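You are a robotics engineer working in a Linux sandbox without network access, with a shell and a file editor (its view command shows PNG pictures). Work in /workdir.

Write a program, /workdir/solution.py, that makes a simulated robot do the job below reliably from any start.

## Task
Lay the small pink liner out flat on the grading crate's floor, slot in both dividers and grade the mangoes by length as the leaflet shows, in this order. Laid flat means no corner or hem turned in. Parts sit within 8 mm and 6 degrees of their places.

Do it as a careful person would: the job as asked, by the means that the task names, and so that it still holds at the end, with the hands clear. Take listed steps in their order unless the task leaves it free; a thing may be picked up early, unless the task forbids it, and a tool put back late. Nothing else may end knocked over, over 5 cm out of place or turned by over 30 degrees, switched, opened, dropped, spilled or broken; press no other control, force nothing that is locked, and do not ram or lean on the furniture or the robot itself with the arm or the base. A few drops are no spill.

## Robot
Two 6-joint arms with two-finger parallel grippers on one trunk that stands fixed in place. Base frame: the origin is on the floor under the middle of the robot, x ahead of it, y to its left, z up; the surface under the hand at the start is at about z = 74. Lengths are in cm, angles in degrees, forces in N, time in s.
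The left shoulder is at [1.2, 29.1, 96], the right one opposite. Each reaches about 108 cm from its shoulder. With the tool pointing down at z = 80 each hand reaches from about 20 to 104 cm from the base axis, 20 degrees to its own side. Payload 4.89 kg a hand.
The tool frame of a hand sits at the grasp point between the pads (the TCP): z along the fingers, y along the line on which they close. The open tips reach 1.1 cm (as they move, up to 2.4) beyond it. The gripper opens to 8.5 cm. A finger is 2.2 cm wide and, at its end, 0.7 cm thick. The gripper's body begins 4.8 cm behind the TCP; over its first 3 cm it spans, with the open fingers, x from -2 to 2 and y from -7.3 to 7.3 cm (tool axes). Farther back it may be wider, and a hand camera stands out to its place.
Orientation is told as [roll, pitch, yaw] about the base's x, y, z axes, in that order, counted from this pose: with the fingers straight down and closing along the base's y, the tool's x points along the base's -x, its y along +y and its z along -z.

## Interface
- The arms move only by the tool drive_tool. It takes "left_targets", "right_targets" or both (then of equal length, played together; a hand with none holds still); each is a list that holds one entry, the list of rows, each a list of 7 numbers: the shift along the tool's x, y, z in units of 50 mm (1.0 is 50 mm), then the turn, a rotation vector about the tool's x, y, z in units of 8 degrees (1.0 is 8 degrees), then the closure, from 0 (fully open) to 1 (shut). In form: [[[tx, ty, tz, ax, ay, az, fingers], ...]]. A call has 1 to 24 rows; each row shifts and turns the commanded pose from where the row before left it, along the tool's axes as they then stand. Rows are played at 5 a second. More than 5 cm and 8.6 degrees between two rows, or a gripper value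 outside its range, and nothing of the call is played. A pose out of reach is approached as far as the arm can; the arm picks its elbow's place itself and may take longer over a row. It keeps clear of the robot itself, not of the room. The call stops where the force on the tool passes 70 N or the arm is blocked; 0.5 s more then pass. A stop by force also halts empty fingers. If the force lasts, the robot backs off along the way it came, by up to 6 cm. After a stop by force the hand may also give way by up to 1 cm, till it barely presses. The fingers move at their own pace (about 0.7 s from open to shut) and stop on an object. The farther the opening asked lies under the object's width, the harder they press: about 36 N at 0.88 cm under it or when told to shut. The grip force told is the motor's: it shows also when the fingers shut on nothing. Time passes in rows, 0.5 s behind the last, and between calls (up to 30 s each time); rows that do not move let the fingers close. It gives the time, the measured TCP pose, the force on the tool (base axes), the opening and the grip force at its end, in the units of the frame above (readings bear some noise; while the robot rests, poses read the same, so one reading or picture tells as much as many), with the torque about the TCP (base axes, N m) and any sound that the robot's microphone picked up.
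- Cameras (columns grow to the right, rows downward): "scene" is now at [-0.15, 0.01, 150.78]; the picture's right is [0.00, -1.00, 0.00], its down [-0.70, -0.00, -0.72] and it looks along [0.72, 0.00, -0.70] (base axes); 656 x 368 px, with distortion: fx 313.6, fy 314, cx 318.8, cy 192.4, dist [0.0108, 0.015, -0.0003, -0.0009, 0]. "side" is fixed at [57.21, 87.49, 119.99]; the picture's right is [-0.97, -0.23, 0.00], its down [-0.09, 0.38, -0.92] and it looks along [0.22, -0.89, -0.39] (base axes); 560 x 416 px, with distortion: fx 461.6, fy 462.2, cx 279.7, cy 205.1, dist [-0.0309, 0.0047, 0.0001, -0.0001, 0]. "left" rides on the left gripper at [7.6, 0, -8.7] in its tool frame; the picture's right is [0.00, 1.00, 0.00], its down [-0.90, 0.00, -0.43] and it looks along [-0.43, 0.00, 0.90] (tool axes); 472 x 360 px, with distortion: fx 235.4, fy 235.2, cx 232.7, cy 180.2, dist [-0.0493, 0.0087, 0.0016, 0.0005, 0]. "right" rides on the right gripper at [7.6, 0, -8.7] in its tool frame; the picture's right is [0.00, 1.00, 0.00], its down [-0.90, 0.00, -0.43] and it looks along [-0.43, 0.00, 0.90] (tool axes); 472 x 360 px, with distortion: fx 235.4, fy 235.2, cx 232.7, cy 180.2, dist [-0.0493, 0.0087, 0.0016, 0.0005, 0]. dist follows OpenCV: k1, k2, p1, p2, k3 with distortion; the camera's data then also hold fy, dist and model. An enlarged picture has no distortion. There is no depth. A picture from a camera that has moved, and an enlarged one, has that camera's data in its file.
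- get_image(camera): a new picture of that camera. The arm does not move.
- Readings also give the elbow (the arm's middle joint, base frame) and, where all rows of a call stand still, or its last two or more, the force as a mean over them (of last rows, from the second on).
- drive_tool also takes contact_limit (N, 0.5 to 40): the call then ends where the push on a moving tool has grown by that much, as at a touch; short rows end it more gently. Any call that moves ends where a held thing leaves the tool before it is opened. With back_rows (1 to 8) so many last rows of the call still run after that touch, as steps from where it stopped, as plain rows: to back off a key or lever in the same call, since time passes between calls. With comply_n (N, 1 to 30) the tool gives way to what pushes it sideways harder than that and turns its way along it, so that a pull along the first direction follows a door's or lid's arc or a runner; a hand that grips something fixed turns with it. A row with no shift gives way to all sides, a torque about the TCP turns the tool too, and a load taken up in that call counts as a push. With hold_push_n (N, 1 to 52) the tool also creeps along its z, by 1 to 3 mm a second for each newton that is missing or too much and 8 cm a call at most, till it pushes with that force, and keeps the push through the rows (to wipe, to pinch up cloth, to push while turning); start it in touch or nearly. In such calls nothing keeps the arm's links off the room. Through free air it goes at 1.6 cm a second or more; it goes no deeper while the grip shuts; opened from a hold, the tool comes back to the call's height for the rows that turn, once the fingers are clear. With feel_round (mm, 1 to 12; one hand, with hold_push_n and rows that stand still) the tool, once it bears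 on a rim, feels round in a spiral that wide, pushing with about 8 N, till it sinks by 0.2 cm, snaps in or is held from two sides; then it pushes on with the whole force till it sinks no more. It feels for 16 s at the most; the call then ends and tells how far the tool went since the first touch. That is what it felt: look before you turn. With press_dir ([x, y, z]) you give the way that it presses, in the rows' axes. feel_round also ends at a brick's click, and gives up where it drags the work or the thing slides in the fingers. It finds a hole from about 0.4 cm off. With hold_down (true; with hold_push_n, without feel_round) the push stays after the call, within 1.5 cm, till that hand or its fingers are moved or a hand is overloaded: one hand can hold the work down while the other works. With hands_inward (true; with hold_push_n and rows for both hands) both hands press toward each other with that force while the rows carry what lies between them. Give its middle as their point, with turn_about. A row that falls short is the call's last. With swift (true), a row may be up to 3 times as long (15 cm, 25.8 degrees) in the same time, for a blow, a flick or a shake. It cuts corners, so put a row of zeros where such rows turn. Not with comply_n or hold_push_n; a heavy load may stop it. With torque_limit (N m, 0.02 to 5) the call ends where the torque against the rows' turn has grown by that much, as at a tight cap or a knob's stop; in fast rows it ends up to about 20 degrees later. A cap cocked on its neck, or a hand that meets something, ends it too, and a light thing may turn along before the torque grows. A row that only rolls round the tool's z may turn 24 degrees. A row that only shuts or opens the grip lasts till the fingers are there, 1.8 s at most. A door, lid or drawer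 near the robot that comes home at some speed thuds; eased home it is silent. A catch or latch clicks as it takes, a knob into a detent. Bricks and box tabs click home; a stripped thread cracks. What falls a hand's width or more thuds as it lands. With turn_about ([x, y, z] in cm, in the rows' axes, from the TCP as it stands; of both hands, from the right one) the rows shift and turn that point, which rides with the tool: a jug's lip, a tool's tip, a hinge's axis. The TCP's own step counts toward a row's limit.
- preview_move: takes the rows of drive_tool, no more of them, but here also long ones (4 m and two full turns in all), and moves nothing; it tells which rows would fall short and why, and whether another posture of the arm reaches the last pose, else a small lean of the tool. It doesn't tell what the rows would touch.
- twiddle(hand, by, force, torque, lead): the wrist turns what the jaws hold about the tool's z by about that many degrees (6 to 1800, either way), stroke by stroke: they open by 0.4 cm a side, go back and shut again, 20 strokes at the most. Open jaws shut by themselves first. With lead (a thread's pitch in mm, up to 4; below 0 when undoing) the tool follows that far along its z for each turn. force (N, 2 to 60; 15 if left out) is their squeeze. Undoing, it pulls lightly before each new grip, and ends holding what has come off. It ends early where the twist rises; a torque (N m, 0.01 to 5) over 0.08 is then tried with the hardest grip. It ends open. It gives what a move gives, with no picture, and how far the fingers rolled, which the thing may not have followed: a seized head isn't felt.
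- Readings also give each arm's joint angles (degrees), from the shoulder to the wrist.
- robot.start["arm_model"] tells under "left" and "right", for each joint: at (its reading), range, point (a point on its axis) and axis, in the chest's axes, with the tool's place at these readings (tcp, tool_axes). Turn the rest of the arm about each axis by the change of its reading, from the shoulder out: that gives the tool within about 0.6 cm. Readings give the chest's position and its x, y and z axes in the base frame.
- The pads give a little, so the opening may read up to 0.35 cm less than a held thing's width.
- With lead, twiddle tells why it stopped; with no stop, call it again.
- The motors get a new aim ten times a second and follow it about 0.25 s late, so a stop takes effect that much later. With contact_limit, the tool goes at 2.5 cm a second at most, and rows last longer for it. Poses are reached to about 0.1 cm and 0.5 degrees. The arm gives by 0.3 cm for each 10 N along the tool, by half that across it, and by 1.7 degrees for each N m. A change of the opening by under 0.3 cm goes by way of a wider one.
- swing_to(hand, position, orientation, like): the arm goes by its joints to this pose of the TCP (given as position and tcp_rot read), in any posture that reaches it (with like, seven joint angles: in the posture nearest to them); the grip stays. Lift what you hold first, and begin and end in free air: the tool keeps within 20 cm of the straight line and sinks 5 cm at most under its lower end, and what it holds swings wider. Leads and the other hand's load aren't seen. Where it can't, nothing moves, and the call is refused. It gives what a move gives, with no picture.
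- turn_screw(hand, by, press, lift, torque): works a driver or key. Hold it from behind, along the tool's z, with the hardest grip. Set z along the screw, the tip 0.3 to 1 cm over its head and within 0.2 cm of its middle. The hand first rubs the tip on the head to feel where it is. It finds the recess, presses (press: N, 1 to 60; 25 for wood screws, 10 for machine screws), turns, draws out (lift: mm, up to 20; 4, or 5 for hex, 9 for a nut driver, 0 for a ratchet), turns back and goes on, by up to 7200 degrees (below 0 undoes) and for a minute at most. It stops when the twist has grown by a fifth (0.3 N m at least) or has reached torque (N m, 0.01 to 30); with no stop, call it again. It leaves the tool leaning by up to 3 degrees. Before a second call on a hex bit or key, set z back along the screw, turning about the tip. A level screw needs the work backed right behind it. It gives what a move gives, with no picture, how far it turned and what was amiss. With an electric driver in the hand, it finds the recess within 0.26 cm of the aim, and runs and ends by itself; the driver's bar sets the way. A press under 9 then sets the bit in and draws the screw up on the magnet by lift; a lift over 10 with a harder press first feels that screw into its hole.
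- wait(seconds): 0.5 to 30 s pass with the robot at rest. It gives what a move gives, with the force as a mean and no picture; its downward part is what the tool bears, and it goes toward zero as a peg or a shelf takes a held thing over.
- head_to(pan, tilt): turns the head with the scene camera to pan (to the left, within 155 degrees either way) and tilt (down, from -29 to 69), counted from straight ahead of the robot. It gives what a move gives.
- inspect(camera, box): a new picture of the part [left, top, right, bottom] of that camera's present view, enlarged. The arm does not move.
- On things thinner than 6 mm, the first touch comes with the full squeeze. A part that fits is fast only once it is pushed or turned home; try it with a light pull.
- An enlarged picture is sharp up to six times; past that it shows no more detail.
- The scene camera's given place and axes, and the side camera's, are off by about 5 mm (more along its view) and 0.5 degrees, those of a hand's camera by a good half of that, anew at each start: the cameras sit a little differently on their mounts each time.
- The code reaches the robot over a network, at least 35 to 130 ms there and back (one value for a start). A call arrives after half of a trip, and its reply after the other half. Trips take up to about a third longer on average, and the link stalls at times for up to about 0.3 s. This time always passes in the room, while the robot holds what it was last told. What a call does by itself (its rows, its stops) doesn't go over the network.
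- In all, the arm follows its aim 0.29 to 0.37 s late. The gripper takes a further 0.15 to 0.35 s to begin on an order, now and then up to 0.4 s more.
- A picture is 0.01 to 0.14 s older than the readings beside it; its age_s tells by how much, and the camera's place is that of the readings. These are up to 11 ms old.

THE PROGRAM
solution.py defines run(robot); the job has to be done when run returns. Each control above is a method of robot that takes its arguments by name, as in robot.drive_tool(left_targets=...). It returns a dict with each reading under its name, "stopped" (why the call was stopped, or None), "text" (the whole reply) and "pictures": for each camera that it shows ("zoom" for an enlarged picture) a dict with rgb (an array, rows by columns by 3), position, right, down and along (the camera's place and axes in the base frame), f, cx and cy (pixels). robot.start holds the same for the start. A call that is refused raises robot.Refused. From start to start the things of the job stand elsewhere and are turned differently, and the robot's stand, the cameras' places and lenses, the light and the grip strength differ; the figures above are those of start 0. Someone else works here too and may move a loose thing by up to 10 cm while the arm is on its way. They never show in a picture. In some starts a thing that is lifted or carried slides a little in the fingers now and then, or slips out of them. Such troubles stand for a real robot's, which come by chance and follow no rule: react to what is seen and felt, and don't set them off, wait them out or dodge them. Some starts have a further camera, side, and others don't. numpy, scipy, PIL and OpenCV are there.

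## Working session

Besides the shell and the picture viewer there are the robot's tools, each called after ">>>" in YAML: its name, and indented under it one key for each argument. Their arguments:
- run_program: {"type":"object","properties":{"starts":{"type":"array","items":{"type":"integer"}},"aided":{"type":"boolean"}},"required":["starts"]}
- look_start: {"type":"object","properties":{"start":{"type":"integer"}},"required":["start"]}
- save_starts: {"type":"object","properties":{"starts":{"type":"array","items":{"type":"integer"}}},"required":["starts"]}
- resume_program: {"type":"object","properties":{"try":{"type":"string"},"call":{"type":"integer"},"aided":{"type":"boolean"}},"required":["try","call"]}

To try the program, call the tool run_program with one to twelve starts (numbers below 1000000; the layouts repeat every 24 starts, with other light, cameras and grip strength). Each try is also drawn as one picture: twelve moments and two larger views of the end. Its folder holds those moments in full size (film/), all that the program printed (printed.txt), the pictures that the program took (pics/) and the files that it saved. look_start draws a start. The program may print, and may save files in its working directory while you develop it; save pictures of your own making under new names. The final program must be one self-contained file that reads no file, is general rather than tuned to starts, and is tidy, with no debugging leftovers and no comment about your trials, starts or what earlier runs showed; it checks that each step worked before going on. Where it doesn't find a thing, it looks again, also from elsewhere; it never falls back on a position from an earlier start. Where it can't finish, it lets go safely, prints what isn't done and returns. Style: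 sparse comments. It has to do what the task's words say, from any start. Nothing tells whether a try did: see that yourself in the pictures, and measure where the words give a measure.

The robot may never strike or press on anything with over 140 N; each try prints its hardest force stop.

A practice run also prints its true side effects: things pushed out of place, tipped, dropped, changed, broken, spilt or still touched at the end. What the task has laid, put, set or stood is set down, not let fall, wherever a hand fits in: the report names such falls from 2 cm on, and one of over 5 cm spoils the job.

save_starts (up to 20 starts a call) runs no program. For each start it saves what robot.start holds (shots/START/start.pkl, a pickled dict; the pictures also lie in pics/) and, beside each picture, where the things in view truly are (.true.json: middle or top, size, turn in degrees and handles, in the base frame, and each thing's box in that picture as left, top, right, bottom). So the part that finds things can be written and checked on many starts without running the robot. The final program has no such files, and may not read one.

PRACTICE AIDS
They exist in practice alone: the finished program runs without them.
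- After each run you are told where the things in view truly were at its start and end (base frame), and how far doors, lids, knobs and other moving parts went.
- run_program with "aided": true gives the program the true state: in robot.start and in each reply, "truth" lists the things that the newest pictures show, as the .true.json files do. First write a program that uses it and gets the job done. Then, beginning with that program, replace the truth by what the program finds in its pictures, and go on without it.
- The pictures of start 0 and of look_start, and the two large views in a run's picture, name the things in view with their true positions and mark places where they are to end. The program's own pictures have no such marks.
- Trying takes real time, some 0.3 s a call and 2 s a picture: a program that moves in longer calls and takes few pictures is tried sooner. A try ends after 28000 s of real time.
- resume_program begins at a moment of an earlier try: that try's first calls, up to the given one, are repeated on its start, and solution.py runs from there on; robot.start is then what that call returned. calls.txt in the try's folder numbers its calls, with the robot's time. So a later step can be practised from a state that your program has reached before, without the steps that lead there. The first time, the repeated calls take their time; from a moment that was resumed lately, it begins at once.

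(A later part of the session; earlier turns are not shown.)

```bash
cd /workdir; cat dev/q1.py
```

```text
"""Line the grading crate, slot in its two dividers and grade nine mangoes by length.

Lengths are in cm, angles in degrees; poses are 4x4 matrices in the base frame.
The crate's own x runs from the bay of the long mangoes to that of the short ones.
"""
from dataclasses import dataclass, field
from itertools import chain, product

import cv2
import numpy as np
from scipy.optimize import least_squares
from scipy.spatial.transform import Rotation

TABLE, FLOOR, RIM = 74.0, 74.8, 85.0
LINER = (33.0, 21.0)
DIVIDER = (23.6, 0.4, 9.4)
SLOTS = (-3.85, 7.9)
IN_HOLDER, SEATED = 79.1, 79.55
ROWS = (-7.5, 7.7, 0.1)

FULL_OPENING = 8.54
DIVIDER_OPENING = 2.4
SPAN = 80.6
CLEAR = RIM + 7.0
CAMERA = np.array([7.6, 0.0, -8.7])
DOWN = np.diag([-1.0, 1.0, -1.0])
UP = np.array([0.0, 0.0, 1.0])
SHOULDER = {'left': np.array([6.0, 42.0, 96.0]), 'right': np.array([6.0, -42.0, 96.0])}
REST = {'left': (56.0, 48.0, 105.0), 'right': (52.0, -50.0, 105.0)}
OTHER = {'left': 'right', 'right': 'left'}


@dataclass(frozen=True)
class Grade:
    name: str
    length: float
    width: float
    height: float
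    middle: float
    bay: float


GRADES = (Grade('long', 12.2, 5.8, 5.3, 2.5, -10.85),
          Grade('medium', 10.2, 5.3, 4.9, 2.3, 2.0),
          Grade('short', 8.3, 4.8, 4.5, 2.1, 12.9))


@dataclass(eq=False)
class Mango:
    grade: Grade
    pose: np.ndarray
    side: int = 1


class Trouble(Exception):
    """A step cannot be finished."""


# ---------------------------------------------------------------- geometry

def turned(axes, angles):
    return Rotation.from_euler(axes, angles, degrees=True).as_matrix()


def frame(position=(0, 0, 0), rotation=np.eye(3)):
    pose = np.eye(4)
    pose[:3, :3], pose[:3, 3] = rotation, position
    return pose


def level(x=0.0, y=0.0, z=0.0, yaw=0.0):
    return frame((x, y, z), turned('z', yaw))


def tool(position, roll=0.0, pitch=0.0, yaw=0.0):
    return frame(position, turned('xyz', (roll, pitch, yaw)) @ DOWN)


def shifted(pose, by):
    return frame(pose[:3, 3] + by, pose[:3, :3])


def at_height(pose, z):
    return shifted(pose, (z - pose[2, 3]) * UP)


def place(pose, points):
    return np.asarray(points) @ pose[:3, :3].T + pose[:3, 3]


def local(pose, points):
    return (np.asarray(points) - pose[:3, 3]) @ pose[:3, :3]


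def wrap(angle, period=360.0):
    return (angle + period / 2) % period - period / 2


def yaw_of(pose):
    return np.degrees(np.arctan2(pose[1, 0], pose[0, 0]))


def facing(pose, yaw):
    """The pose, turned half round if that brings it nearer to the yaw."""
    return pose if abs(wrap(yaw_of(pose) - yaw)) <= 90 else pose @ level(yaw=180)


def apart(a, b):
    return np.hypot(*(a[:2, 3] - b[:2, 3]))


def agree(a, b, shift, turn):
    return apart(a, b) < shift and abs(wrap(yaw_of(a) - yaw_of(b))) < turn


def unit(v):
    return v / np.linalg.norm(v, axis=-1, keepdims=True)


def box(length, width, height=0.0):
    return np.array(list(product((-0.5, 0.5), repeat=3))) * (length, width, height)


# ---------------------------------------------------------------- reach

def arm_state(hand, poses):
    """Shoulder-to-wrist distance, heading of the arm and angle of the last joint."""
    axis = poses[..., :3, 2]
    wrist = poses[..., :3, 3] - 24.21 * axis - SHOULDER[hand]
    offset = np.arcsin(np.minimum(1.0, 13.35 / np.hypot(wrist[..., 0], wrist[..., 1])))
    heading = np.arctan2(wrist[..., 1], wrist[..., 0]) + np.sign(SHOULDER[hand][1]) * offset
    cos, sin = np.cos(heading), np.sin(heading)
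    link = unit(np.cross(axis, np.stack([-sin, cos, 0 * sin], -1)))
    joint = wrist - 10.0 * link
    span = np.hypot(joint[..., 0] * cos + joint[..., 1] * sin, joint[..., 2])
    last = np.arctan2(-(poses[..., :3, 1] * link).sum(-1), -(poses[..., :3, 0] * link).sum(-1))
    return span, np.degrees(heading), np.degrees(last)


def reachable(hand, poses):
    span, _, last = arm_state(hand, poses)
    across = -np.sign(SHOULDER[hand][1]) * poses[..., 1, 3]
    return (span < SPAN) & (np.abs(last) < 170) & (across < 27)


def homeward(hand, point):
    return unit((SHOULDER[hand] - point) * (1, 1, 0))


def raised(hand, pose):
    """The pose at travelling height, drawn in toward the shoulder if it is out of reach there."""
    pose = at_height(pose, max(pose[2, 3], CLEAR))
    return shifted(pose, 1.1 * max(0.0, arm_state(hand, pose)[0] - SPAN) * homeward(hand, pose[:3, 3]))


def leaning(position, lean, twist):
    """Tool pose turned about the vertical and then leant over by a horizontal rotation vector."""
    return frame(position, Rotation.from_rotvec((*lean, 0), degrees=True).as_matrix() @ turned('z', twist) @ DOWN)


def unwound(hand, pose):
    """Position, lean and twist of a tool pose, the twist within the wrist's own range."""
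    lean = np.cross(pose[:3, 2], UP)[:2]
    lean = lean * np.degrees(np.arccos(min(1.0, -pose[2, 2]))) / max(np.linalg.norm(lean), 1e-9)
    twist = yaw_of(DOWN @ leaning((0, 0, 0), lean, 0)[:3, :3].T @ pose[:3, :3] @ DOWN)
    _, heading, last = arm_state(hand, pose)
    return np.r_[pose[:3, 3], lean, heading + last + wrap(twist - heading - last)]


def view_pose(hand, target, distance, yaws, back, least_lean=0):
    """A reachable pose that aims the hand's camera at the target, leaning back no more than it must."""
    for lean, yaw in product(range(least_lean, 70, 3), yaws):
        tipped = Rotation.from_rotvec(lean * np.cross(UP, back), degrees=True).as_matrix()
        rotation = tipped @ turned('yz', (12, yaw)) @ DOWN
        pose = frame(target + distance * tipped @ UP - rotation @ CAMERA, rotation)
        pose = at_height(pose, max(pose[2, 3], CLEAR - 1))
        if reachable(hand, pose):
            return pose
    return None


# ---------------------------------------------------------------- clearance

def fingertip(opening):
    """How far the fingers reach beyond the tool point."""
    return np.sqrt(5.75 ** 2 - (opening / 2 - 0.57) ** 2) - 3.3


def finger_outline(opening):
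    """Half depth, y and z along the outside of a finger, from its tip to its knuckle."""
    pad, tip, shut = opening / 2, fingertip(opening), 1 - opening / FULL_OPENING
    finger = [(1.1, pad + out, tip - up) for out, up in ((0, 0), (0.75, 0), (1.0, 1), (1.3, 2))]
    finger += [(1.5, pad + 2.1, tip - 3.5)]
    joint, knuckle = (1.9, pad + 3.15, tip - 4.8), (1.9, 6.8 - 0.7 * shut ** 2, 2.4 * shut - 9.2)
    return np.vstack([finger, np.linspace(joint, knuckle, 4)])


def hand_points(opening):
    points = [(k * half, side * y, z) for half, y, z in finger_outline(opening)
              for k in (-1, 0, 1) for side in (-1, 1)]
    points += [(3.75 * np.cos(a), 3.75 * np.sin(a), z)
               for a in np.linspace(0, 2 * np.pi, 16, endpoint=False) for z in (-7, -10)]
    points += list(product((-5.9, -4.8, 6.3, 7.4, 8.5, 9.5), (-1.4, 1.4), (-8.4,)))
    points += list(product((-5.9, 9.5), (-1.4, 1.4), (-10, -12)))
    return np.array(points)


def rounded_distance(x, y, half_x, half_y, radius):
    dx, dy = np.abs(x) - half_x + radius, np.abs(y) - half_y + radius
    return np.hypot(np.maximum(dx, 0), np.maximum(dy, 0)) + np.minimum(np.maximum(dx, dy), 0) - radius


def crate_distance(crate, points):
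    x, y, z = np.moveaxis(local(crate, points), -1, 0)
    flare = 0.07 * (np.minimum(z, RIM) - RIM)
    inside = rounded_distance(x, y, 18.4 + flare, 12.7 + flare, 2.9)
    outside = rounded_distance(x, y, 20.2, 14.5, 4.4)
    side, above = np.maximum(-inside, outside), z - RIM
    wall = np.hypot(np.maximum(side, 0), np.maximum(above, 0)) + np.minimum(np.maximum(side, above), 0)
    return np.minimum(wall, np.maximum(outside, z - FLOOR))


def divider_distance(pose, points):
    d = np.abs(local(pose, points)) - np.array(DIVIDER) / 2 - (0, 0.25, 0)
    return np.linalg.norm(np.maximum(d, 0), axis=-1) + np.minimum(d.max(-1), 0)


def mango_distance(mango, points):
    grade = mango.grade
    x, y, z = np.moveaxis(local(mango.pose, points), -1, 0)
    x = np.maximum(np.abs(x) - (grade.length - grade.width) / 2, 0)
    return np.sqrt(x ** 2 + y ** 2 + z ** 2) - grade.width / 2


@dataclass
class Scene:
    """What is known to stand on the table."""
    crate: np.ndarray = None
    slotted: list = field(default_factory=list)
    spare: list = field(default_factory=list)
    mangoes: list = field(default_factory=list)
    spots: list = field(default_factory=list)

    def slot(self, x):
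        return self.crate @ level(x, 0, SEATED, 90)

    def berth(self, grade, row):
        return self.crate @ level(grade.bay, row, FLOOR + grade.middle)

    def in_crate(self, pose):
        x, y, _ = local(self.crate, pose[:3, 3])
        return abs(x) < 20.2 and abs(y) < 14.5

    def bay_of(self, pose):
        """The grade whose bay the pose lies in, or None."""
        return GRADES[np.searchsorted(SLOTS, local(self.crate, pose[:3, 3])[0])] if self.in_crate(pose) else None

    def of(self, grade):
        return [mango for mango in self.mangoes if mango.grade is grade]

    def move_crate(self, pose):
        for mango in self.mangoes:
            if self.in_crate(mango.pose):
                mango.pose = pose @ np.linalg.inv(self.crate) @ mango.pose
        self.crate = pose

    def around(self, pose, without=None):
        """The part of the scene that a hand at the pose could touch."""
        return Scene(self.crate, [x for x in self.slotted if apart(self.slot(x), pose) < 29],
                     [divider for divider in self.spare if apart(divider, pose) < 29],
                     [mango for mango in self.mangoes if mango is not without and apart(mango.pose, pose) < 19])

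    def distance(self, points):
        found = [points[..., 2] - TABLE, crate_distance(self.crate, points)]
        found += [divider_distance(pose, points) for pose in chain(map(self.slot, self.slotted), self.spare)]
        found += [mango_distance(mango, points) for mango in self.mangoes]
        return np.min(found, axis=0)


def way_out(poses):
    """Upward direction that keeps the open pads sliding in their own plane."""
    across = poses[..., :3, 1]
    return unit(UP - across[..., 2:] * across)


def clearances(hand, poses, opening, scene, top):
    """Least gap around the open hand at each pose and on its way up to the top; -1 where out of reach."""
    above = poses.copy()
    above[:, 2, 3] = top
    gaps = np.where(reachable(hand, poses) & reachable(hand, above), np.inf, -1.0)
    shape, outward = hand_points(opening), way_out(poses)
    for lift, along in ((0, UP), (2, outward), (4.5, outward), (2.5, UP), (5, UP)):
        live = gaps > -0.3
        if live.any():
            origins = (poses[:, :3, 3] + lift * along)[live]
            points = shape @ poses[live, :3, :3].transpose(0, 2, 1) + origins[:, None]
            gaps[live] = np.minimum(gaps[live], scene.distance(points).min(1))
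    return gaps


# ---------------------------------------------------------------- planning

@dataclass
class Hop:
    """One pick and place; the grasp is the tool's pose in the carried thing's frame."""
    value: float
    hand: str
    grasp: np.ndarray
    goal: np.ndarray


def best_of(options):
    return max(options, key=lambda hop: hop.value)


def best_hop(hand, grasps, costs, gaps, source, goal):
    wrist = np.abs(arm_state(hand, source @ grasps)[2]) + np.abs(arm_state(hand, goal @ grasps)[2])
    values = np.minimum(gaps, 0.5) + 4 * np.minimum(gaps - 0.25, 0) - 0.75 - costs - 0.0003 * wrist
    values[gaps <= -0.3] = -np.inf
    return Hop(values.max(), hand, grasps[values.argmax()], goal)


def divider_hop(scene, hand, source, slot):
    options = list(product((0, 180), range(-25, 26, 5), range(-4, 5)))
    grasps = np.array([frame((along, 0, DIVIDER[2] / 2 - 0.4), turned('yz', (pitch, flip)) @ DOWN)
                       for flip, pitch, along in options])
    costs = np.array([0.006 * abs(pitch) + 0.04 * abs(along) for _, pitch, along in options])
    taking, *putting = [clearances(hand, pose @ grasps, DIVIDER_OPENING, scene, CLEAR + 4.5)
                        for pose in (source, scene.slot(slot), scene.slot(slot) @ level(yaw=180))]
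    return best_of(best_hop(hand, grasps, costs, np.minimum(taking, gaps), source, scene.slot(slot) @ level(yaw=turn))
                   for gaps, turn in zip(putting, (0, 180)))


class MangoPlanner:
    """Finds how to bring a mango to its row, by way of the bay's middle or a free spot if need be."""

    def __init__(self, scene, mango, setbacks=0):
        self.scene, self.mango, self.known = scene, mango, {}
        options = [option for option in product((0, 180), range(-24, 25, 4), range(-54, 55, 6), (1.4, 1.0, 0.6))
                   if abs(option[1]) + abs(option[2]) < 64]
        flip, roll, pitch, depth = np.transpose(options)
        self.grasps = np.tile(np.eye(4), (len(options), 1, 1))
        self.grasps[:, :3, :3] = turned('yxz', np.c_[pitch, roll, flip]) @ DOWN
        self.grasps[:, :3, 3] = (depth - fingertip(mango.grade.width - 0.3))[:, None] * self.grasps[:, :3, 2]
        self.costs = 0.004 * (np.abs(roll) + np.abs(pitch)) + 0.15 * (1.4 - depth) ** 2
        self.costs += 0.2 * setbacks * np.random.default_rng(setbacks).random(len(options))

    def opening(self, pose):
        return self.mango.grade.width + (0.5 if self.scene.in_crate(pose) else 1.0)

    def gaps(self, hand, pose):
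        key = hand, pose.tobytes()
            top = CLEAR if self.scene.in_crate(pose) else RIM
            self.known[key] = clearances(hand, pose @ self.grasps, self.opening(pose),
                                         self.scene.around(pose, self.mango), top)

    def first_hop(self, *goals):
        """The first of the hops through these poses, valued for them all."""
        hops = []
        for source, goal in zip((self.mango.pose, *goals), goals):
            hops.append(best_of(best_hop(hand, self.grasps, self.costs + 0.05 * (hand == 'left'),
                                         np.minimum(self.gaps(hand, source), self.gaps(hand, goal)), source, goal)
                                for hand in SHOULDER))
        hops[0].value = sum(hop.value for hop in hops)
        return hops[0]

    def room(self, pose):
        grade = self.mango.grade
        spine = np.outer(np.linspace(-0.5, 0.5, 5), (grade.length - grade.width, 0, 0))
        others = self.scene.around(pose, self.mango)
        return others.distance(place(at_height(pose, FLOOR + 4), spine)).min() - grade.width / 2

    def free_spots(self):
        for turn in (0, 60, -60, 120, -120):
            poses = [level(*spot, TABLE + self.mango.grade.middle, yaw_of(self.mango.pose) + turn)
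                     for spot in self.scene.spots]
            yield from (pose for pose in sorted(poses, key=self.room)[-2:] if self.room(pose) > 0.6)

    def plan(self, row):
        """The next hop toward a row, or out of the way if there is no row."""
        hops = [Hop(-np.inf, 'right', None, None)]
        if row is None:
            hop = best_of(hops + [self.first_hop(spot) for spot in self.free_spots()])
            hop.value -= 2
            return hop
        goal, stage = (self.scene.berth(self.mango.grade, y) for y in (row, 0.55 * row))
        ways = [(goal,), (stage, goal)] if abs(row) > 1 and apart(self.mango.pose, stage) > 1.5 else [(goal,)]
        ways = [way for way in ways if min(map(self.room, way)) > 0]
        hops += [self.first_hop(*way) for way in ways]
        if best_of(hops).value < -0.9:
            hops += [self.first_hop(spot, *way) for spot, way in product(self.free_spots(), ways)]
        return best_of(hops)


def next_moves(scene, grade):
    """(mango, row) pairs to choose from for this grade's bay; none when it is filled."""
    inside = [mango for mango in scene.of(grade) if scene.in_crate(mango.pose)]
    outside = [mango for mango in scene.of(grade) if mango not in inside]
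    shift, turn = (0.45, 3.5) if outside else (0.6, 4.5)
    sitting = {mango: row for mango, row in product(inside, ROWS)
               if agree(mango.pose, scene.berth(grade, row), shift, turn)}
    rows = [row for row in ROWS if row not in sitting.values()]
    # The side rows go first, while the hand has room to lean over the middle.
    rows = [row for row in rows if abs(row) > 1] or rows
    moves = list(product([mango for mango in inside if mango not in sitting] or outside, rows))
    return moves and moves + [(mango, None) for mango in inside if abs(sitting.get(mango, 0)) < 1]


# ---------------------------------------------------------------- arms

class Arms:
    def __init__(self, robot):
        self.robot, self.state = robot, robot.start
        self.asked = {hand: min(self.width(hand), FULL_OPENING) for hand in SHOULDER}

    def pose(self, hand):
        return tool(self.state[hand + '_position'], *self.state[hand + '_tcp_rot'])

    def width(self, hand):
        return self.state[hand + '_gripper_width']

    def squeeze(self, hand):
        return self.state[hand + '_gripper_force']

    def holds(self, hand):
        return self.squeeze(hand) > 1.5 and self.width(hand) > 0.08

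    def miss(self, hand, goal):
        return np.linalg.norm(self.pose(hand)[:3, 3] - goal[:3, 3])

    def stations(self, hand, way, step, turn):
        here, opening, stations = self.pose(hand), self.asked[hand], []
        for leg in way:
            goal, wanted, least = (*leg, 1)[:3] if isinstance(leg, tuple) else (leg, None, 1)
            goal = here if goal is None else goal
            opening = opening if wanted is None else wanted
            start, end = unwound(hand, here), unwound(hand, goal)
            count = max(least, np.linalg.norm((end - start)[:3]) / step, np.linalg.norm((end - start)[3:]) / turn)
            stations += [(leaning(v[:3], v[3:5], v[5]), opening)
                         for v in np.linspace(start, end, int(np.ceil(count)) + 1)[1:]]
            here = goal
        return stations

    def move(self, hand, *way, step=4.0, turn=6.5, **limits):
        """Follow poses or (pose, opening[, least rows]), where None keeps; True unless the arm was stopped."""
        stations = self.stations(hand, way, step, turn)
        for first in range(0, len(stations), 24):
            here, rows = self.pose(hand), []
            for pose, opening in stations[first:first + 24]:
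                change = np.linalg.inv(here) @ pose
                shift, spin = change[:3, 3], Rotation.from_matrix(change[:3, :3]).as_rotvec(degrees=True)
                if np.linalg.norm(shift) > 4.99 or np.linalg.norm(spin) > 8.5:
                    return False
                rows.append([float(v) for v in (*shift / 5, *spin / 8, np.clip(1 - opening / FULL_OPENING, 0, 1))])
                here = pose
            self.state = self.robot.drive_tool(**{hand + '_targets': [rows]}, **limits)
            self.asked[hand] = opening
            if self.state['stopped']:
                return False
        return True

    def travel(self, hand, goal, opening=None, step=4.0):
        """Go up, across and down to a pose; True if it was reached."""
        here = self.pose(hand)
        way = [raised(hand, here)] if here[2, 3] < CLEAR - 1.5 else []
        if not self.move(hand, *way, (raised(hand, goal), opening), (goal, None, 2), step=step):
            return False
        if self.miss(hand, goal) > 0.3:
            self.move(hand, (goal, None, 2))
        return self.miss(hand, goal) < 1.0

    def touch(self, hand, goal, force, step=0.5):
        """Move toward a pose till something is felt; gives the way that is left."""
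        self.move(hand, goal, step=step, contact_limit=force)
        return self.miss(hand, goal)

    def grip(self, hand, opening):
        self.move(hand, (None, opening, 2))

    def grip_softly(self, hand, width):
        """Close on a tender thing just enough to carry it; False if nothing is there."""
        self.grip(hand, width + 0.1)
        for under in (0.65, 1.05, 1.45):
            self.grip(hand, width - under)
            if self.squeeze(hand) > 3.5:
                break
        return self.holds(hand)

    def back_out(self, hand, by=5.0):
        here = self.pose(hand)
        self.move(hand, shifted(here, by * way_out(here)), step=1.5)

    def rest(self, hand):
        if self.miss(hand, tool(REST[hand])) > 1.0:
            self.travel(hand, tool(REST[hand]))

    def make_room(self, hand):
        """Take the other arm away, unless it is well out on its own side."""
        if -45 < self.pose(OTHER[hand])[1, 3] < 28:
            self.rest(OTHER[hand])

    def let_go(self, hand):
        """Lower whatever the hand holds till it bears, and open."""
        if self.holds(hand):
            self.touch(hand, at_height(self.pose(hand), TABLE + 2.5), 3)
            self.grip(hand, min(self.width(hand) + 1.5, FULL_OPENING))
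            self.back_out(hand)
```

```bash
cd /workdir; cat dev/q2.py
```

```text
# ---------------------------------------------------------------- pictures

def ramp(values, low, high):
    return np.clip((values - low) / (high - low), 0, 1)


def colour_maps(rgb):
    """How much each pixel looks like each kind of thing, from 0 to 1."""
    light = rgb.max(-1) + 6
    r, g, b = np.moveaxis(rgb, -1, 0) / light
    skin = ramp(g - r, 0.03, 0.22) * ramp(g - b, -0.05, 0.08)
    net = ramp(g - b, 0.25, 0.48) * ramp(g - r, -0.2, -0.08) * (1 - skin)
    return {'crate': ramp(g - b, 0.25, 0.7) * ramp(g - r, 0.25, 0.1),
            'yellow': ramp(g - b, 0.35, 0.6) * ramp(g - r, 0.0, -0.1),
            'liner': ramp(r - g, 0.18, 0.45) * ramp(b, 0.15, 0.35) * ramp(b - g, -0.4, -0.2),
            'divider': ramp(r - g, 0.22, 0.45) * ramp(g - b, -0.05, 0.15),
            'net': cv2.morphologyEx(net, cv2.MORPH_CLOSE, np.ones((3, 3))),
            'skin': skin,
            'warm': ramp(r - b, 0.15, 0.35),
            'wood': ramp(r - b, 0.15, 0.3) * ramp(g - b, 0.5, 0.35) * ramp(light / np.percentile(light, 95), 0.4, 0.55),
            'hole': -np.log(np.maximum(2 * rgb[..., 1] - rgb[..., 2], 20))}


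class View:
    """An undistorted picture and the pose of its camera."""

    def __init__(self, picture, mount=np.eye(4)):
        self.lens = np.array([[picture['f'], 0, picture['cx']],
                              [0, picture.get('fy', picture['f']), picture['cy']], [0, 0, 1]], float)
        self.given = frame(picture['position'], np.transpose([picture[k] for k in ('right', 'down', 'along')]))
        self.pose = self.given @ mount
        rgb = cv2.undistort(np.ascontiguousarray(picture['rgb']), self.lens,
                            np.array(picture.get('dist', [0] * 5), float))
        self.maps = colour_maps(cv2.GaussianBlur(rgb.astype(np.float32), (0, 0), 0.6))
        self.maps['seen'] = np.pad(np.ones_like(self.maps['hole'][3:-3, 3:-3]), 3)

    @property
    def eye(self):
        return self.pose[:3, 3]

    def project(self, points):
        ahead = local(self.pose, points) @ self.lens.T
        return (ahead[..., :2] / np.maximum(ahead[..., 2:], 0.5)).astype(np.float32)

    def sample(self, name, points):
        pixels = self.project(points)
        return cv2.remap(self.maps[name], pixels.reshape(len(pixels), -1, 2), None,
                         cv2.INTER_LINEAR).reshape(pixels.shape[:-1])

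    def hide(self, points):
        hull = cv2.convexHull(self.project(points).round().astype(np.int32))
        cv2.fillConvexPoly(self.maps['seen'], hull, 0)
        cv2.polylines(self.maps['seen'], [hull], True, 0, 7)

    def hide_hand(self, pose, opening):
        finger = finger_outline(opening)
        linkage = np.vstack([finger[5:], (1.9, opening / 2 + 0.3, finger[4, 2]), (1.9, 0.8, -8)])
        pad = np.vstack([finger[:5], (1.1, opening / 2, finger[4, 2]), (1.1, *finger[5, 1:])])
        palm = np.array([(1.9, 0, -5.5), (1.9, 3, -5.5), (1.9, 3, -8), (1.9, 0, -8)])
        for side, part in product((-1, 1), (pad, linkage, palm)):
            self.hide(place(pose, np.vstack([part * (k, side, 1) for k in (-1, 1)])))

    def outline(self, points, count):
        """Spots along the silhouette of a convex thing, and the outward direction at each."""
        ring = points[cv2.convexHull(self.project(points), returnPoints=False)[:, 0]]
        sides = np.roll(ring, -1, 0) - ring
        normals = np.cross(sides, unit(ring - self.eye))
        lengths = np.linalg.norm(normals, axis=1)
        shares = np.sqrt(lengths * lengths.mean())
        marks = np.interp((np.arange(count) + 0.5) / count, np.r_[0, np.cumsum(shares)] / shares.sum(),
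                          np.arange(len(ring) + 1))
        index = marks.astype(int)
        return ring[index] + (marks - index)[:, None] * sides[index], unit(normals[index])

    def edges(self, name, spots, outward, reach):
        """Offset of the edge at each spot, how clear the edge is, and whether the spot is in sight."""
        offsets = np.linspace(-1.5, 1.5, 37) * reach
        points = spots[:, None] + offsets[:, None] * outward[:, None]
        profile, seen = self.sample(name, points), self.sample('seen', points) > 0.99
        width = int(np.clip(0.35 / (offsets[1] - offsets[0]), 2, 6))
        kernel = np.r_[np.ones(width), 0, -np.ones(width)][None] / width
        drop = (cv2.filter2D(profile, -1, kernel) * cv2.erode(seen.astype(np.uint8), np.ones(kernel.shape)))[:, 6:-6]
        best = (drop * (1 - 0.4 * (offsets[6:-6] / reach) ** 2)).argmax(1)
        near = np.abs(np.arange(25) - best[:, None]) <= 2
        strength = drop[np.arange(len(spots)), best]
        weights = near * np.maximum(drop - 0.7 * strength[:, None], 1e-6)
        return weights @ offsets[6:-6] / weights.sum(1), strength, seen[:, 12:-12].all(1)


@dataclass
class Fit:
    pose: np.ndarray
    support: float
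    in_sight: float


def fit(view, shape, pose, reach=1.5, free=(0, 1, 5)):
    """Move a shape, in the free ones of its six degrees of freedom, onto the edges that a view shows.

    A shape is a list of convex parts: (colour map, points, number of spots on the outline).
    """
    for span in np.geomspace(reach, 0.45, 6):
        found = []
        for name, points, count in shape:
            spots, outward = view.outline(place(pose, points), count)
            found.append((spots, outward, *view.edges(name, spots, outward, span)))
        spots, outward, offsets, strength, seen = map(np.concatenate, zip(*found))
        normals = outward @ pose[:3, :3]
        slopes = np.c_[normals, np.cross(local(pose, spots), normals) / 10][:, free]
        step, trust = np.zeros(6), ramp(strength, 0.15, 0.5)
        for scale in span * np.array([1.0, 0.6, 0.4, 0.4]):
            weighted = slopes.T * trust / (1 + ((offsets - slopes @ step[free,]) / scale) ** 2) ** 2
            step[free,] = np.linalg.solve(weighted @ slopes + 0.1 * np.eye(len(free)), weighted @ offsets)
        pose = pose @ frame(step[:3], Rotation.from_rotvec(step[3:] / 10).as_matrix())
    pixel = np.linalg.norm(spots - view.eye, axis=1) / view.lens[0, 0]
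    votes = trust * np.exp(-((offsets - slopes @ step[free,]) / (0.1 + pixel)) ** 2)
    return Fit(pose, votes[seen].sum() / max(seen.sum(), len(seen) / 3), seen.mean())


def best_fit(view, shape, guesses, **options):
    return max((fit(view, shape, guess, **options) for guess in guesses), key=lambda found: found.support)


def rounded_ring(half_x, half_y, radius, z):
    angles = np.radians(np.add.outer((0, 90, 180, 270), np.linspace(0.1, 89.9, 6)).ravel())
    ring = np.c_[np.cos(angles), np.sin(angles)]
    return np.c_[radius * ring + np.sign(ring) * (half_x - radius, half_y - radius), np.full(len(ring), z)]


HOLE_PITCH = np.array([3.497, 2.072, 0.0])
CRATE_RINGS = ((20.24, 14.52, 4.45, RIM - 0.2), (20.2, 14.5, 4.4, RIM - 1.8), (18.6, 12.9, 3.1, TABLE))
CRATE_SHAPE = [('crate', np.vstack([rounded_ring(*ring) for ring in CRATE_RINGS]), 120)]
LINER_SHAPE = [('liner', box(*LINER), 100)]
DIVIDER_SHAPE = [('divider', box(*DIVIDER), 80)]

# Rough templates: colour maps, height, length, width and how many finds to keep.
CRATE_PATCH = (('yellow',), RIM - 2, 40, 29, 2)
LINED_CRATE_PATCH = (('yellow', 'liner'), RIM - 2, 40, 29, 2)
LINER_PATCH = (('liner',), TABLE, *LINER, 2)
HOLDER_PATCH = (('divider',), IN_HOLDER, 22, 6, 8)
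MANGO_PATCH = (('net', 'skin'), FLOOR + 2, 10.5, 4.5, 13)

# Rings along a mango: place, sideways offset and radius, as fractions of its size.
MANGO_RINGS = (('net', 48, ((-0.407, -0.067, 0.233), (-0.317, -0.017, 0.392), (-0.1, 0.015, 0.491),
                            (0.123, 0.015, 0.509), (0.294, -0.028, 0.491), (0.361, -0.04, 0.45))),
               ('skin', 10, ((-0.467, -0.11, 0.075), (-0.417, -0.079, 0.2))),
               ('skin', 16, ((0.367, -0.056, 0.347), (0.428, -0.066, 0.252), (0.48, -0.099, 0.073))))


def mango_shape(grade, side):
    """The net, tip and stem end of a mango that lies on this side (1 or -1)."""
    angles = np.linspace(0, 2 * np.pi, 16, endpoint=False)
    size, shape = (grade.length, side * grade.width, grade.height), []
    for name, count, rings in MANGO_RINGS:
        x, y, radius = np.transpose(rings)[..., None]
        x = x + 0.06 * (side < 0) * (np.abs(np.abs(x) - 0.385) < 0.035)
        across, up = radius * np.cos(angles), radius * np.sin(angles)
        points = np.stack([x + 0.035 * across - 0.14 * x * up, y + across, 0.05 + up], -1)
        shape.append((name, points.reshape(-1, 3) * size, count))
    return shape


def patches(view, names, z, length, width, limit):
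    """Poses, best first, where a rectangle at that height stands out in the named colours."""
    x, y = np.meshgrid(np.arange(40, 135, 0.5), np.arange(-90, 80, 0.5))
    points = np.stack([x, y, np.full_like(x, z)], -1)
    plan = sum(view.sample(name, points) for name in names) * view.sample('seen', points)
    u, v = np.meshgrid(*[np.arange(-int(length * 1.3 + 6), int(length * 1.3 + 6) + 1) / 2] * 2)
    yaws, scores = np.arange(0, 180, 5 if length > 15 else 15), []
    for cos, sin in zip(np.cos(np.radians(yaws)), np.sin(np.radians(yaws))):
        gap = rounded_distance(u * cos + v * sin, v * cos - u * sin, length / 2, width / 2, 0)
        inside, around = ramp(gap, 0.25, -0.25), ramp(np.abs(gap - 1.7), 1.0, 0.5)
        scores.append(cv2.filter2D(plan, -1, inside / inside.sum() - around / around.sum(),
                                   borderType=cv2.BORDER_CONSTANT))
    best, found = np.max(scores, 0), []
    while len(found) < limit and best.max() > 0.25:
        peak = np.unravel_index(best.argmax(), best.shape)
        found.append(level(x[peak], y[peak], z, yaws[np.argmax([score[peak] for score in scores])]))
        along, across, _ = np.moveaxis(np.abs(local(found[-1], points)), -1, 0)
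        best[(along < 0.7 * length) & (across < 0.5 * width + 2)] = 0
    return found


def on_table(view, pose, length, width):
    """Whether bare wood shows around a rectangle."""
    corners = box(length + 6, width + 6)[[0, 2, 6, 4]]
    ring = place(pose, np.linspace(corners, np.roll(corners, 1, 0), 12))
    seen = view.sample('seen', ring)
    return (view.sample('wood', ring) * seen).sum() > 0.38 * max(seen.sum(), 16)


# ---------------------------------------------------------------- recognising

def floor_holes(view, crate):
    """The holes in the crate's floor that a view shows, and the pixels at their middles."""
    cells = np.array(list(product(range(-5, 6), range(-5, 6), [0])))
    inner = np.abs(cells).max(1) < 5
    grid = cells * HOLE_PITCH + (FLOOR + 0.1) * UP
    cross = grid[:, None] + np.array([(0, 0, 0), (0, 0.5, 0), (0, -0.5, 0), (0.5, 0, 0), (-0.5, 0, 0)]) * HOLE_PITCH

    def match(pose):
        points = place(pose, cross)
        contrast = view.sample('hole', points) @ (1, -0.25, -0.25, -0.25, -0.25)
        return ((np.clip(contrast, 0, 0.3) - 0.1) * view.sample('seen', points).min(1)) @ (2 * inner - 1)

    shifts = product(np.linspace(-1.2, 1.2, 7), np.linspace(-1.0, 1.0, 9), range(-2, 3))
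    crate = max((crate @ level(x, y, 0, yaw) for x, y, yaw in shifts), key=match)
    patch = np.array(list(product(np.linspace(-1.5, 1.5, 25), np.linspace(-0.9, 0.9, 19), [0])))
    middles = holes = grid[inner]
    for _ in range(3):
        points = place(crate, middles[:, None] + patch)
        values = view.sample('hole', points)
        low, high = np.percentile(values, (25, 92), axis=1, keepdims=True)
        weights = ramp((values - low) / (high - low + 1e-3), 0.3, 0.7) + 1e-6
        middles = middles + weights @ patch / weights.sum(1, keepdims=True)
    good = (view.sample('seen', points).min(1) > 0.99) & ((high - low)[:, 0] > 0.12)
    if good.any():
        good &= np.linalg.norm(middles - holes - np.median((middles - holes)[good], axis=0), axis=1) < 0.6
    return holes[good], view.project(place(crate, middles[good]))


def calibrate(views, crate):
    """Crate pose and each hand camera's error of mounting, from (hand, view) pairs over the empty crate."""
    found = [floor_holes(view, crate) for _, view in views]
    if sum(len(holes) < 15 for holes, _ in found) > 1:
        return None

    def unpack(values):
        mounts = {hand: frame(v[:3], Rotation.from_rotvec(v[3:], degrees=True).as_matrix())
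                  for hand, v in zip(SHOULDER, values[3:].reshape(2, 6))}
        return crate @ level(values[0], values[1], 0, values[2]), mounts

    def errors(values):
        pose, mounts = unpack(values)
        parts = [values[3:] / 0.35]
        for (hand, view), (holes, pixels) in zip(views, found):
            ahead = local(view.given @ mounts[hand], place(pose, holes)) @ view.lens.T
            parts.append(0.25 * np.arcsinh((ahead[:, :2] / ahead[:, 2:] - pixels).ravel() / 0.3))
        return np.concatenate(parts)

    result = least_squares(errors, np.zeros(15))
    return unpack(result.x) if np.percentile(np.abs(result.fun), 90) < 0.55 else None


def rib_contrast(view, crate):
    """How much the walls vary where the slots' ribs stand if the crate points this way."""
    points = place(crate, [[(slot + x, y, 82.3) for x in np.linspace(-1, 1, 11)]
                           for slot, y in product(SLOTS, (-11.6, 11.6))])
    seen = view.sample('seen', points).min(1) > 0.99
    return view.sample('hole', points).std(1) @ seen / max(seen.sum(), 1)


def see_crate(view, guess):
    guesses = [at_height(pose, 0) @ level(x, y) for pose in patches(view, *LINED_CRATE_PATCH)
               for x, y in product((-4, 0, 4), repeat=2)]
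    found = best_fit(view, CRATE_SHAPE, [guess] + guesses, reach=2.5)
    return facing(found.pose, yaw_of(guess)) if found.support > 0.4 and found.in_sight > 0.45 else None


def see_flat_liner(view, guess):
    """The liner's pose, if its whole outline lies open at the height of the guess."""
    guesses = [guess] + patches(view, ('liner',), guess[2, 3], *LINER, 1)
    found = best_fit(view, LINER_SHAPE, guesses, reach=2.5)
    corners = box(LINER[0] - 2, LINER[1] - 2)[[0, 2, 6, 4]]
    hems = place(found.pose, np.linspace(corners, np.roll(corners, 1, 0), 30))
    bare = (view.sample('liner', hems) < 0.25) & (view.sample('seen', hems) > 0.99)
    if found.support > 0.45 and found.in_sight > 0.7 and bare.sum() < 3:
        return facing(found.pose, yaw_of(guess))
    return None


def see_table_edge(view, sheet):
    """A pose on the table's near edge, in front of the sheet and pointing into the table."""
    x, y = np.meshgrid(sheet[0, 3] + np.arange(-36, 0, 0.1), np.linspace(-18, 18, 73))
    points = np.stack([x, y + sheet[1, 3], np.full_like(x, TABLE)], -1)
    seen = cv2.erode(view.sample('seen', points), np.ones((1, 15))) > 0.99
    wood = view.sample('warm', points) * (cv2.dilate(view.sample('liner', points), np.ones((3, 9))) < 0.6)
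    rise = cv2.filter2D(wood, -1, np.r_[-np.ones(6), 0, np.ones(6)][None] / 6) * seen
    clear = rise.max(1) > 0.4
    xs, ys = x[0, rise.argmax(1)][clear], y[clear, 0]
    near = np.abs(xs - np.median(xs)) < 1 if clear.any() else clear
    if near.sum() < 12:
        return None
    slope, offset = np.polyfit(ys[near], xs[near], 1)
    return level(offset, sheet[1, 3], TABLE, -np.degrees(np.arctan(slope)))


def see_spare_dividers(view, scene):
    fits = [fit(view, DIVIDER_SHAPE, at_height(pose, IN_HOLDER), 1.2)
            for pose in patches(view, ('divider',), IN_HOLDER + 3.4, 22, 1.0, 6) if not scene.in_crate(pose)]
    found = []
    for one in sorted(fits, key=lambda one: -one.support):
        if one.support > 0.35 and all(abs(local(pose, one.pose[:3, 3])[1]) > 2 for pose in found):
            found.append(one.pose)
    return found


def slot_filled(view, slot):
    """Whether an orange top edge crosses the liner along this slot."""
    points = [[(x, y, DIVIDER[2] / 2) for y in np.linspace(-3.5, 3.5, 71)] for x in np.linspace(-5, 5, 21)]
    bluish = view.sample('hole', place(slot, points))
    beside = np.minimum(np.percentile(bluish[:, :30], 80, axis=1), np.percentile(bluish[:, 41:], 80, axis=1))
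    return np.median(beside - bluish[:, 30:41].min(1)) > 0.3


def plain_to_see(view, mango, scene):
    """Whether a view looks steeply and with nothing in between at all of a mango."""
    grade = mango.grade
    top = place(mango.pose, list(product(np.linspace(-0.5, 0.5, 7) * (grade.length - 1.5),
                                         (1 - grade.width / 2, grade.width / 2 - 1), [0])))
    rays = top + np.linspace(0, 14, 29)[:, None, None] * unit(view.eye - top)
    return (unit(view.eye - mango.pose[:3, 3])[2] > 0.83 and view.sample('seen', top).min() > 0.99
            and Scene(scene.crate, scene.slotted).distance(rays).min() > -0.45)


def see_mangoes(view, scene, bay):
    """The mangoes that a view shows plainly in a bay or on the table, each with the grade that suits its outline."""
    found = []
    berths = [scene.berth(bay, row) for row in ROWS] if bay else []
    for patch in patches(view, *MANGO_PATCH) + [mango.pose for mango in scene.mangoes] + berths:
        if (unit(view.eye - patch[:3, 3])[2] < 0.8 or scene.bay_of(patch) is not bay
                or any(apart(other.pose, patch) < 2.5 for other in found)):
            continue
        ground = FLOOR if bay else TABLE
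        fits = {(grade, side): best_fit(view, mango_shape(grade, side),
                                        [at_height(patch, ground + grade.middle) @ level(yaw=turn) for turn in (0, 180)],
                                        reach=2.0) for grade, side in product(GRADES, (1, -1))}
        (grade, side), best = max(fits.items(), key=lambda item: item[1].support)
        mango = Mango(grade, best.pose, side)
        expected = any(agree(known.pose, mango.pose, 1.5, 15) for known in scene.of(grade))
        if (best.support > (0.36 if expected else 0.46) and plain_to_see(view, mango, scene)
                and all(apart(other.pose, mango.pose) > 3.5 for other in found)):
            found.append(mango)
    return found


class Eyes:
    """The cameras, and the arms as far as they carry them about."""

    def __init__(self, robot, arms):
        self.robot, self.arms, self.mounts = robot, arms, {}

    def view(self, camera):
        view = View(self.robot.get_image(camera=camera)['pictures'][camera], self.mounts.get(camera, np.eye(4)))
        if camera in SHOULDER:
            view.hide_hand(self.arms.pose(camera), self.arms.width(camera))
        return view

    def view_from(self, hand, pose):
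        if pose is not None:
            self.arms.travel(hand, pose, FULL_OPENING)
        return self.view(hand)

    def look(self, hand, target, distance, yaws=(0,)):
        self.arms.make_room(hand)
        return self.view_from(hand, view_pose(hand, target, distance, yaws, homeward(hand, target)))

    def look_sideways(self, hand, target, distance, slant):
        """Look from the hand's own side at what the other hand holds."""
        back = unit(np.array([-slant, np.sign(SHOULDER[hand][1]), 0]))
        yaw = np.degrees(np.arctan2(-back[1], -back[0]))
        return self.view_from(hand, view_pose(hand, target, distance, (yaw, yaw + 180), back, 50))

    def overviews(self):
        for hand in SHOULDER:
            self.arms.rest(hand)
        self.robot.head_to(pan=0, tilt=45)
        yield self.view('scene')
        for hand, y in (('right', -40), ('right', -5), ('left', 30)):
            yield self.look(hand, np.array([85, y, TABLE]), 48)

    def sightings(self, template, crate=None):
        """Rough poses of what is like the template and not in the crate, from one overview after another."""
        for view in self.overviews():
            if crate is not None:
                view.hide(place(crate, CRATE_SHAPE[0][1]))
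            yield from (pose for pose in patches(view, *template) if on_table(view, pose, *template[2:4]))
```

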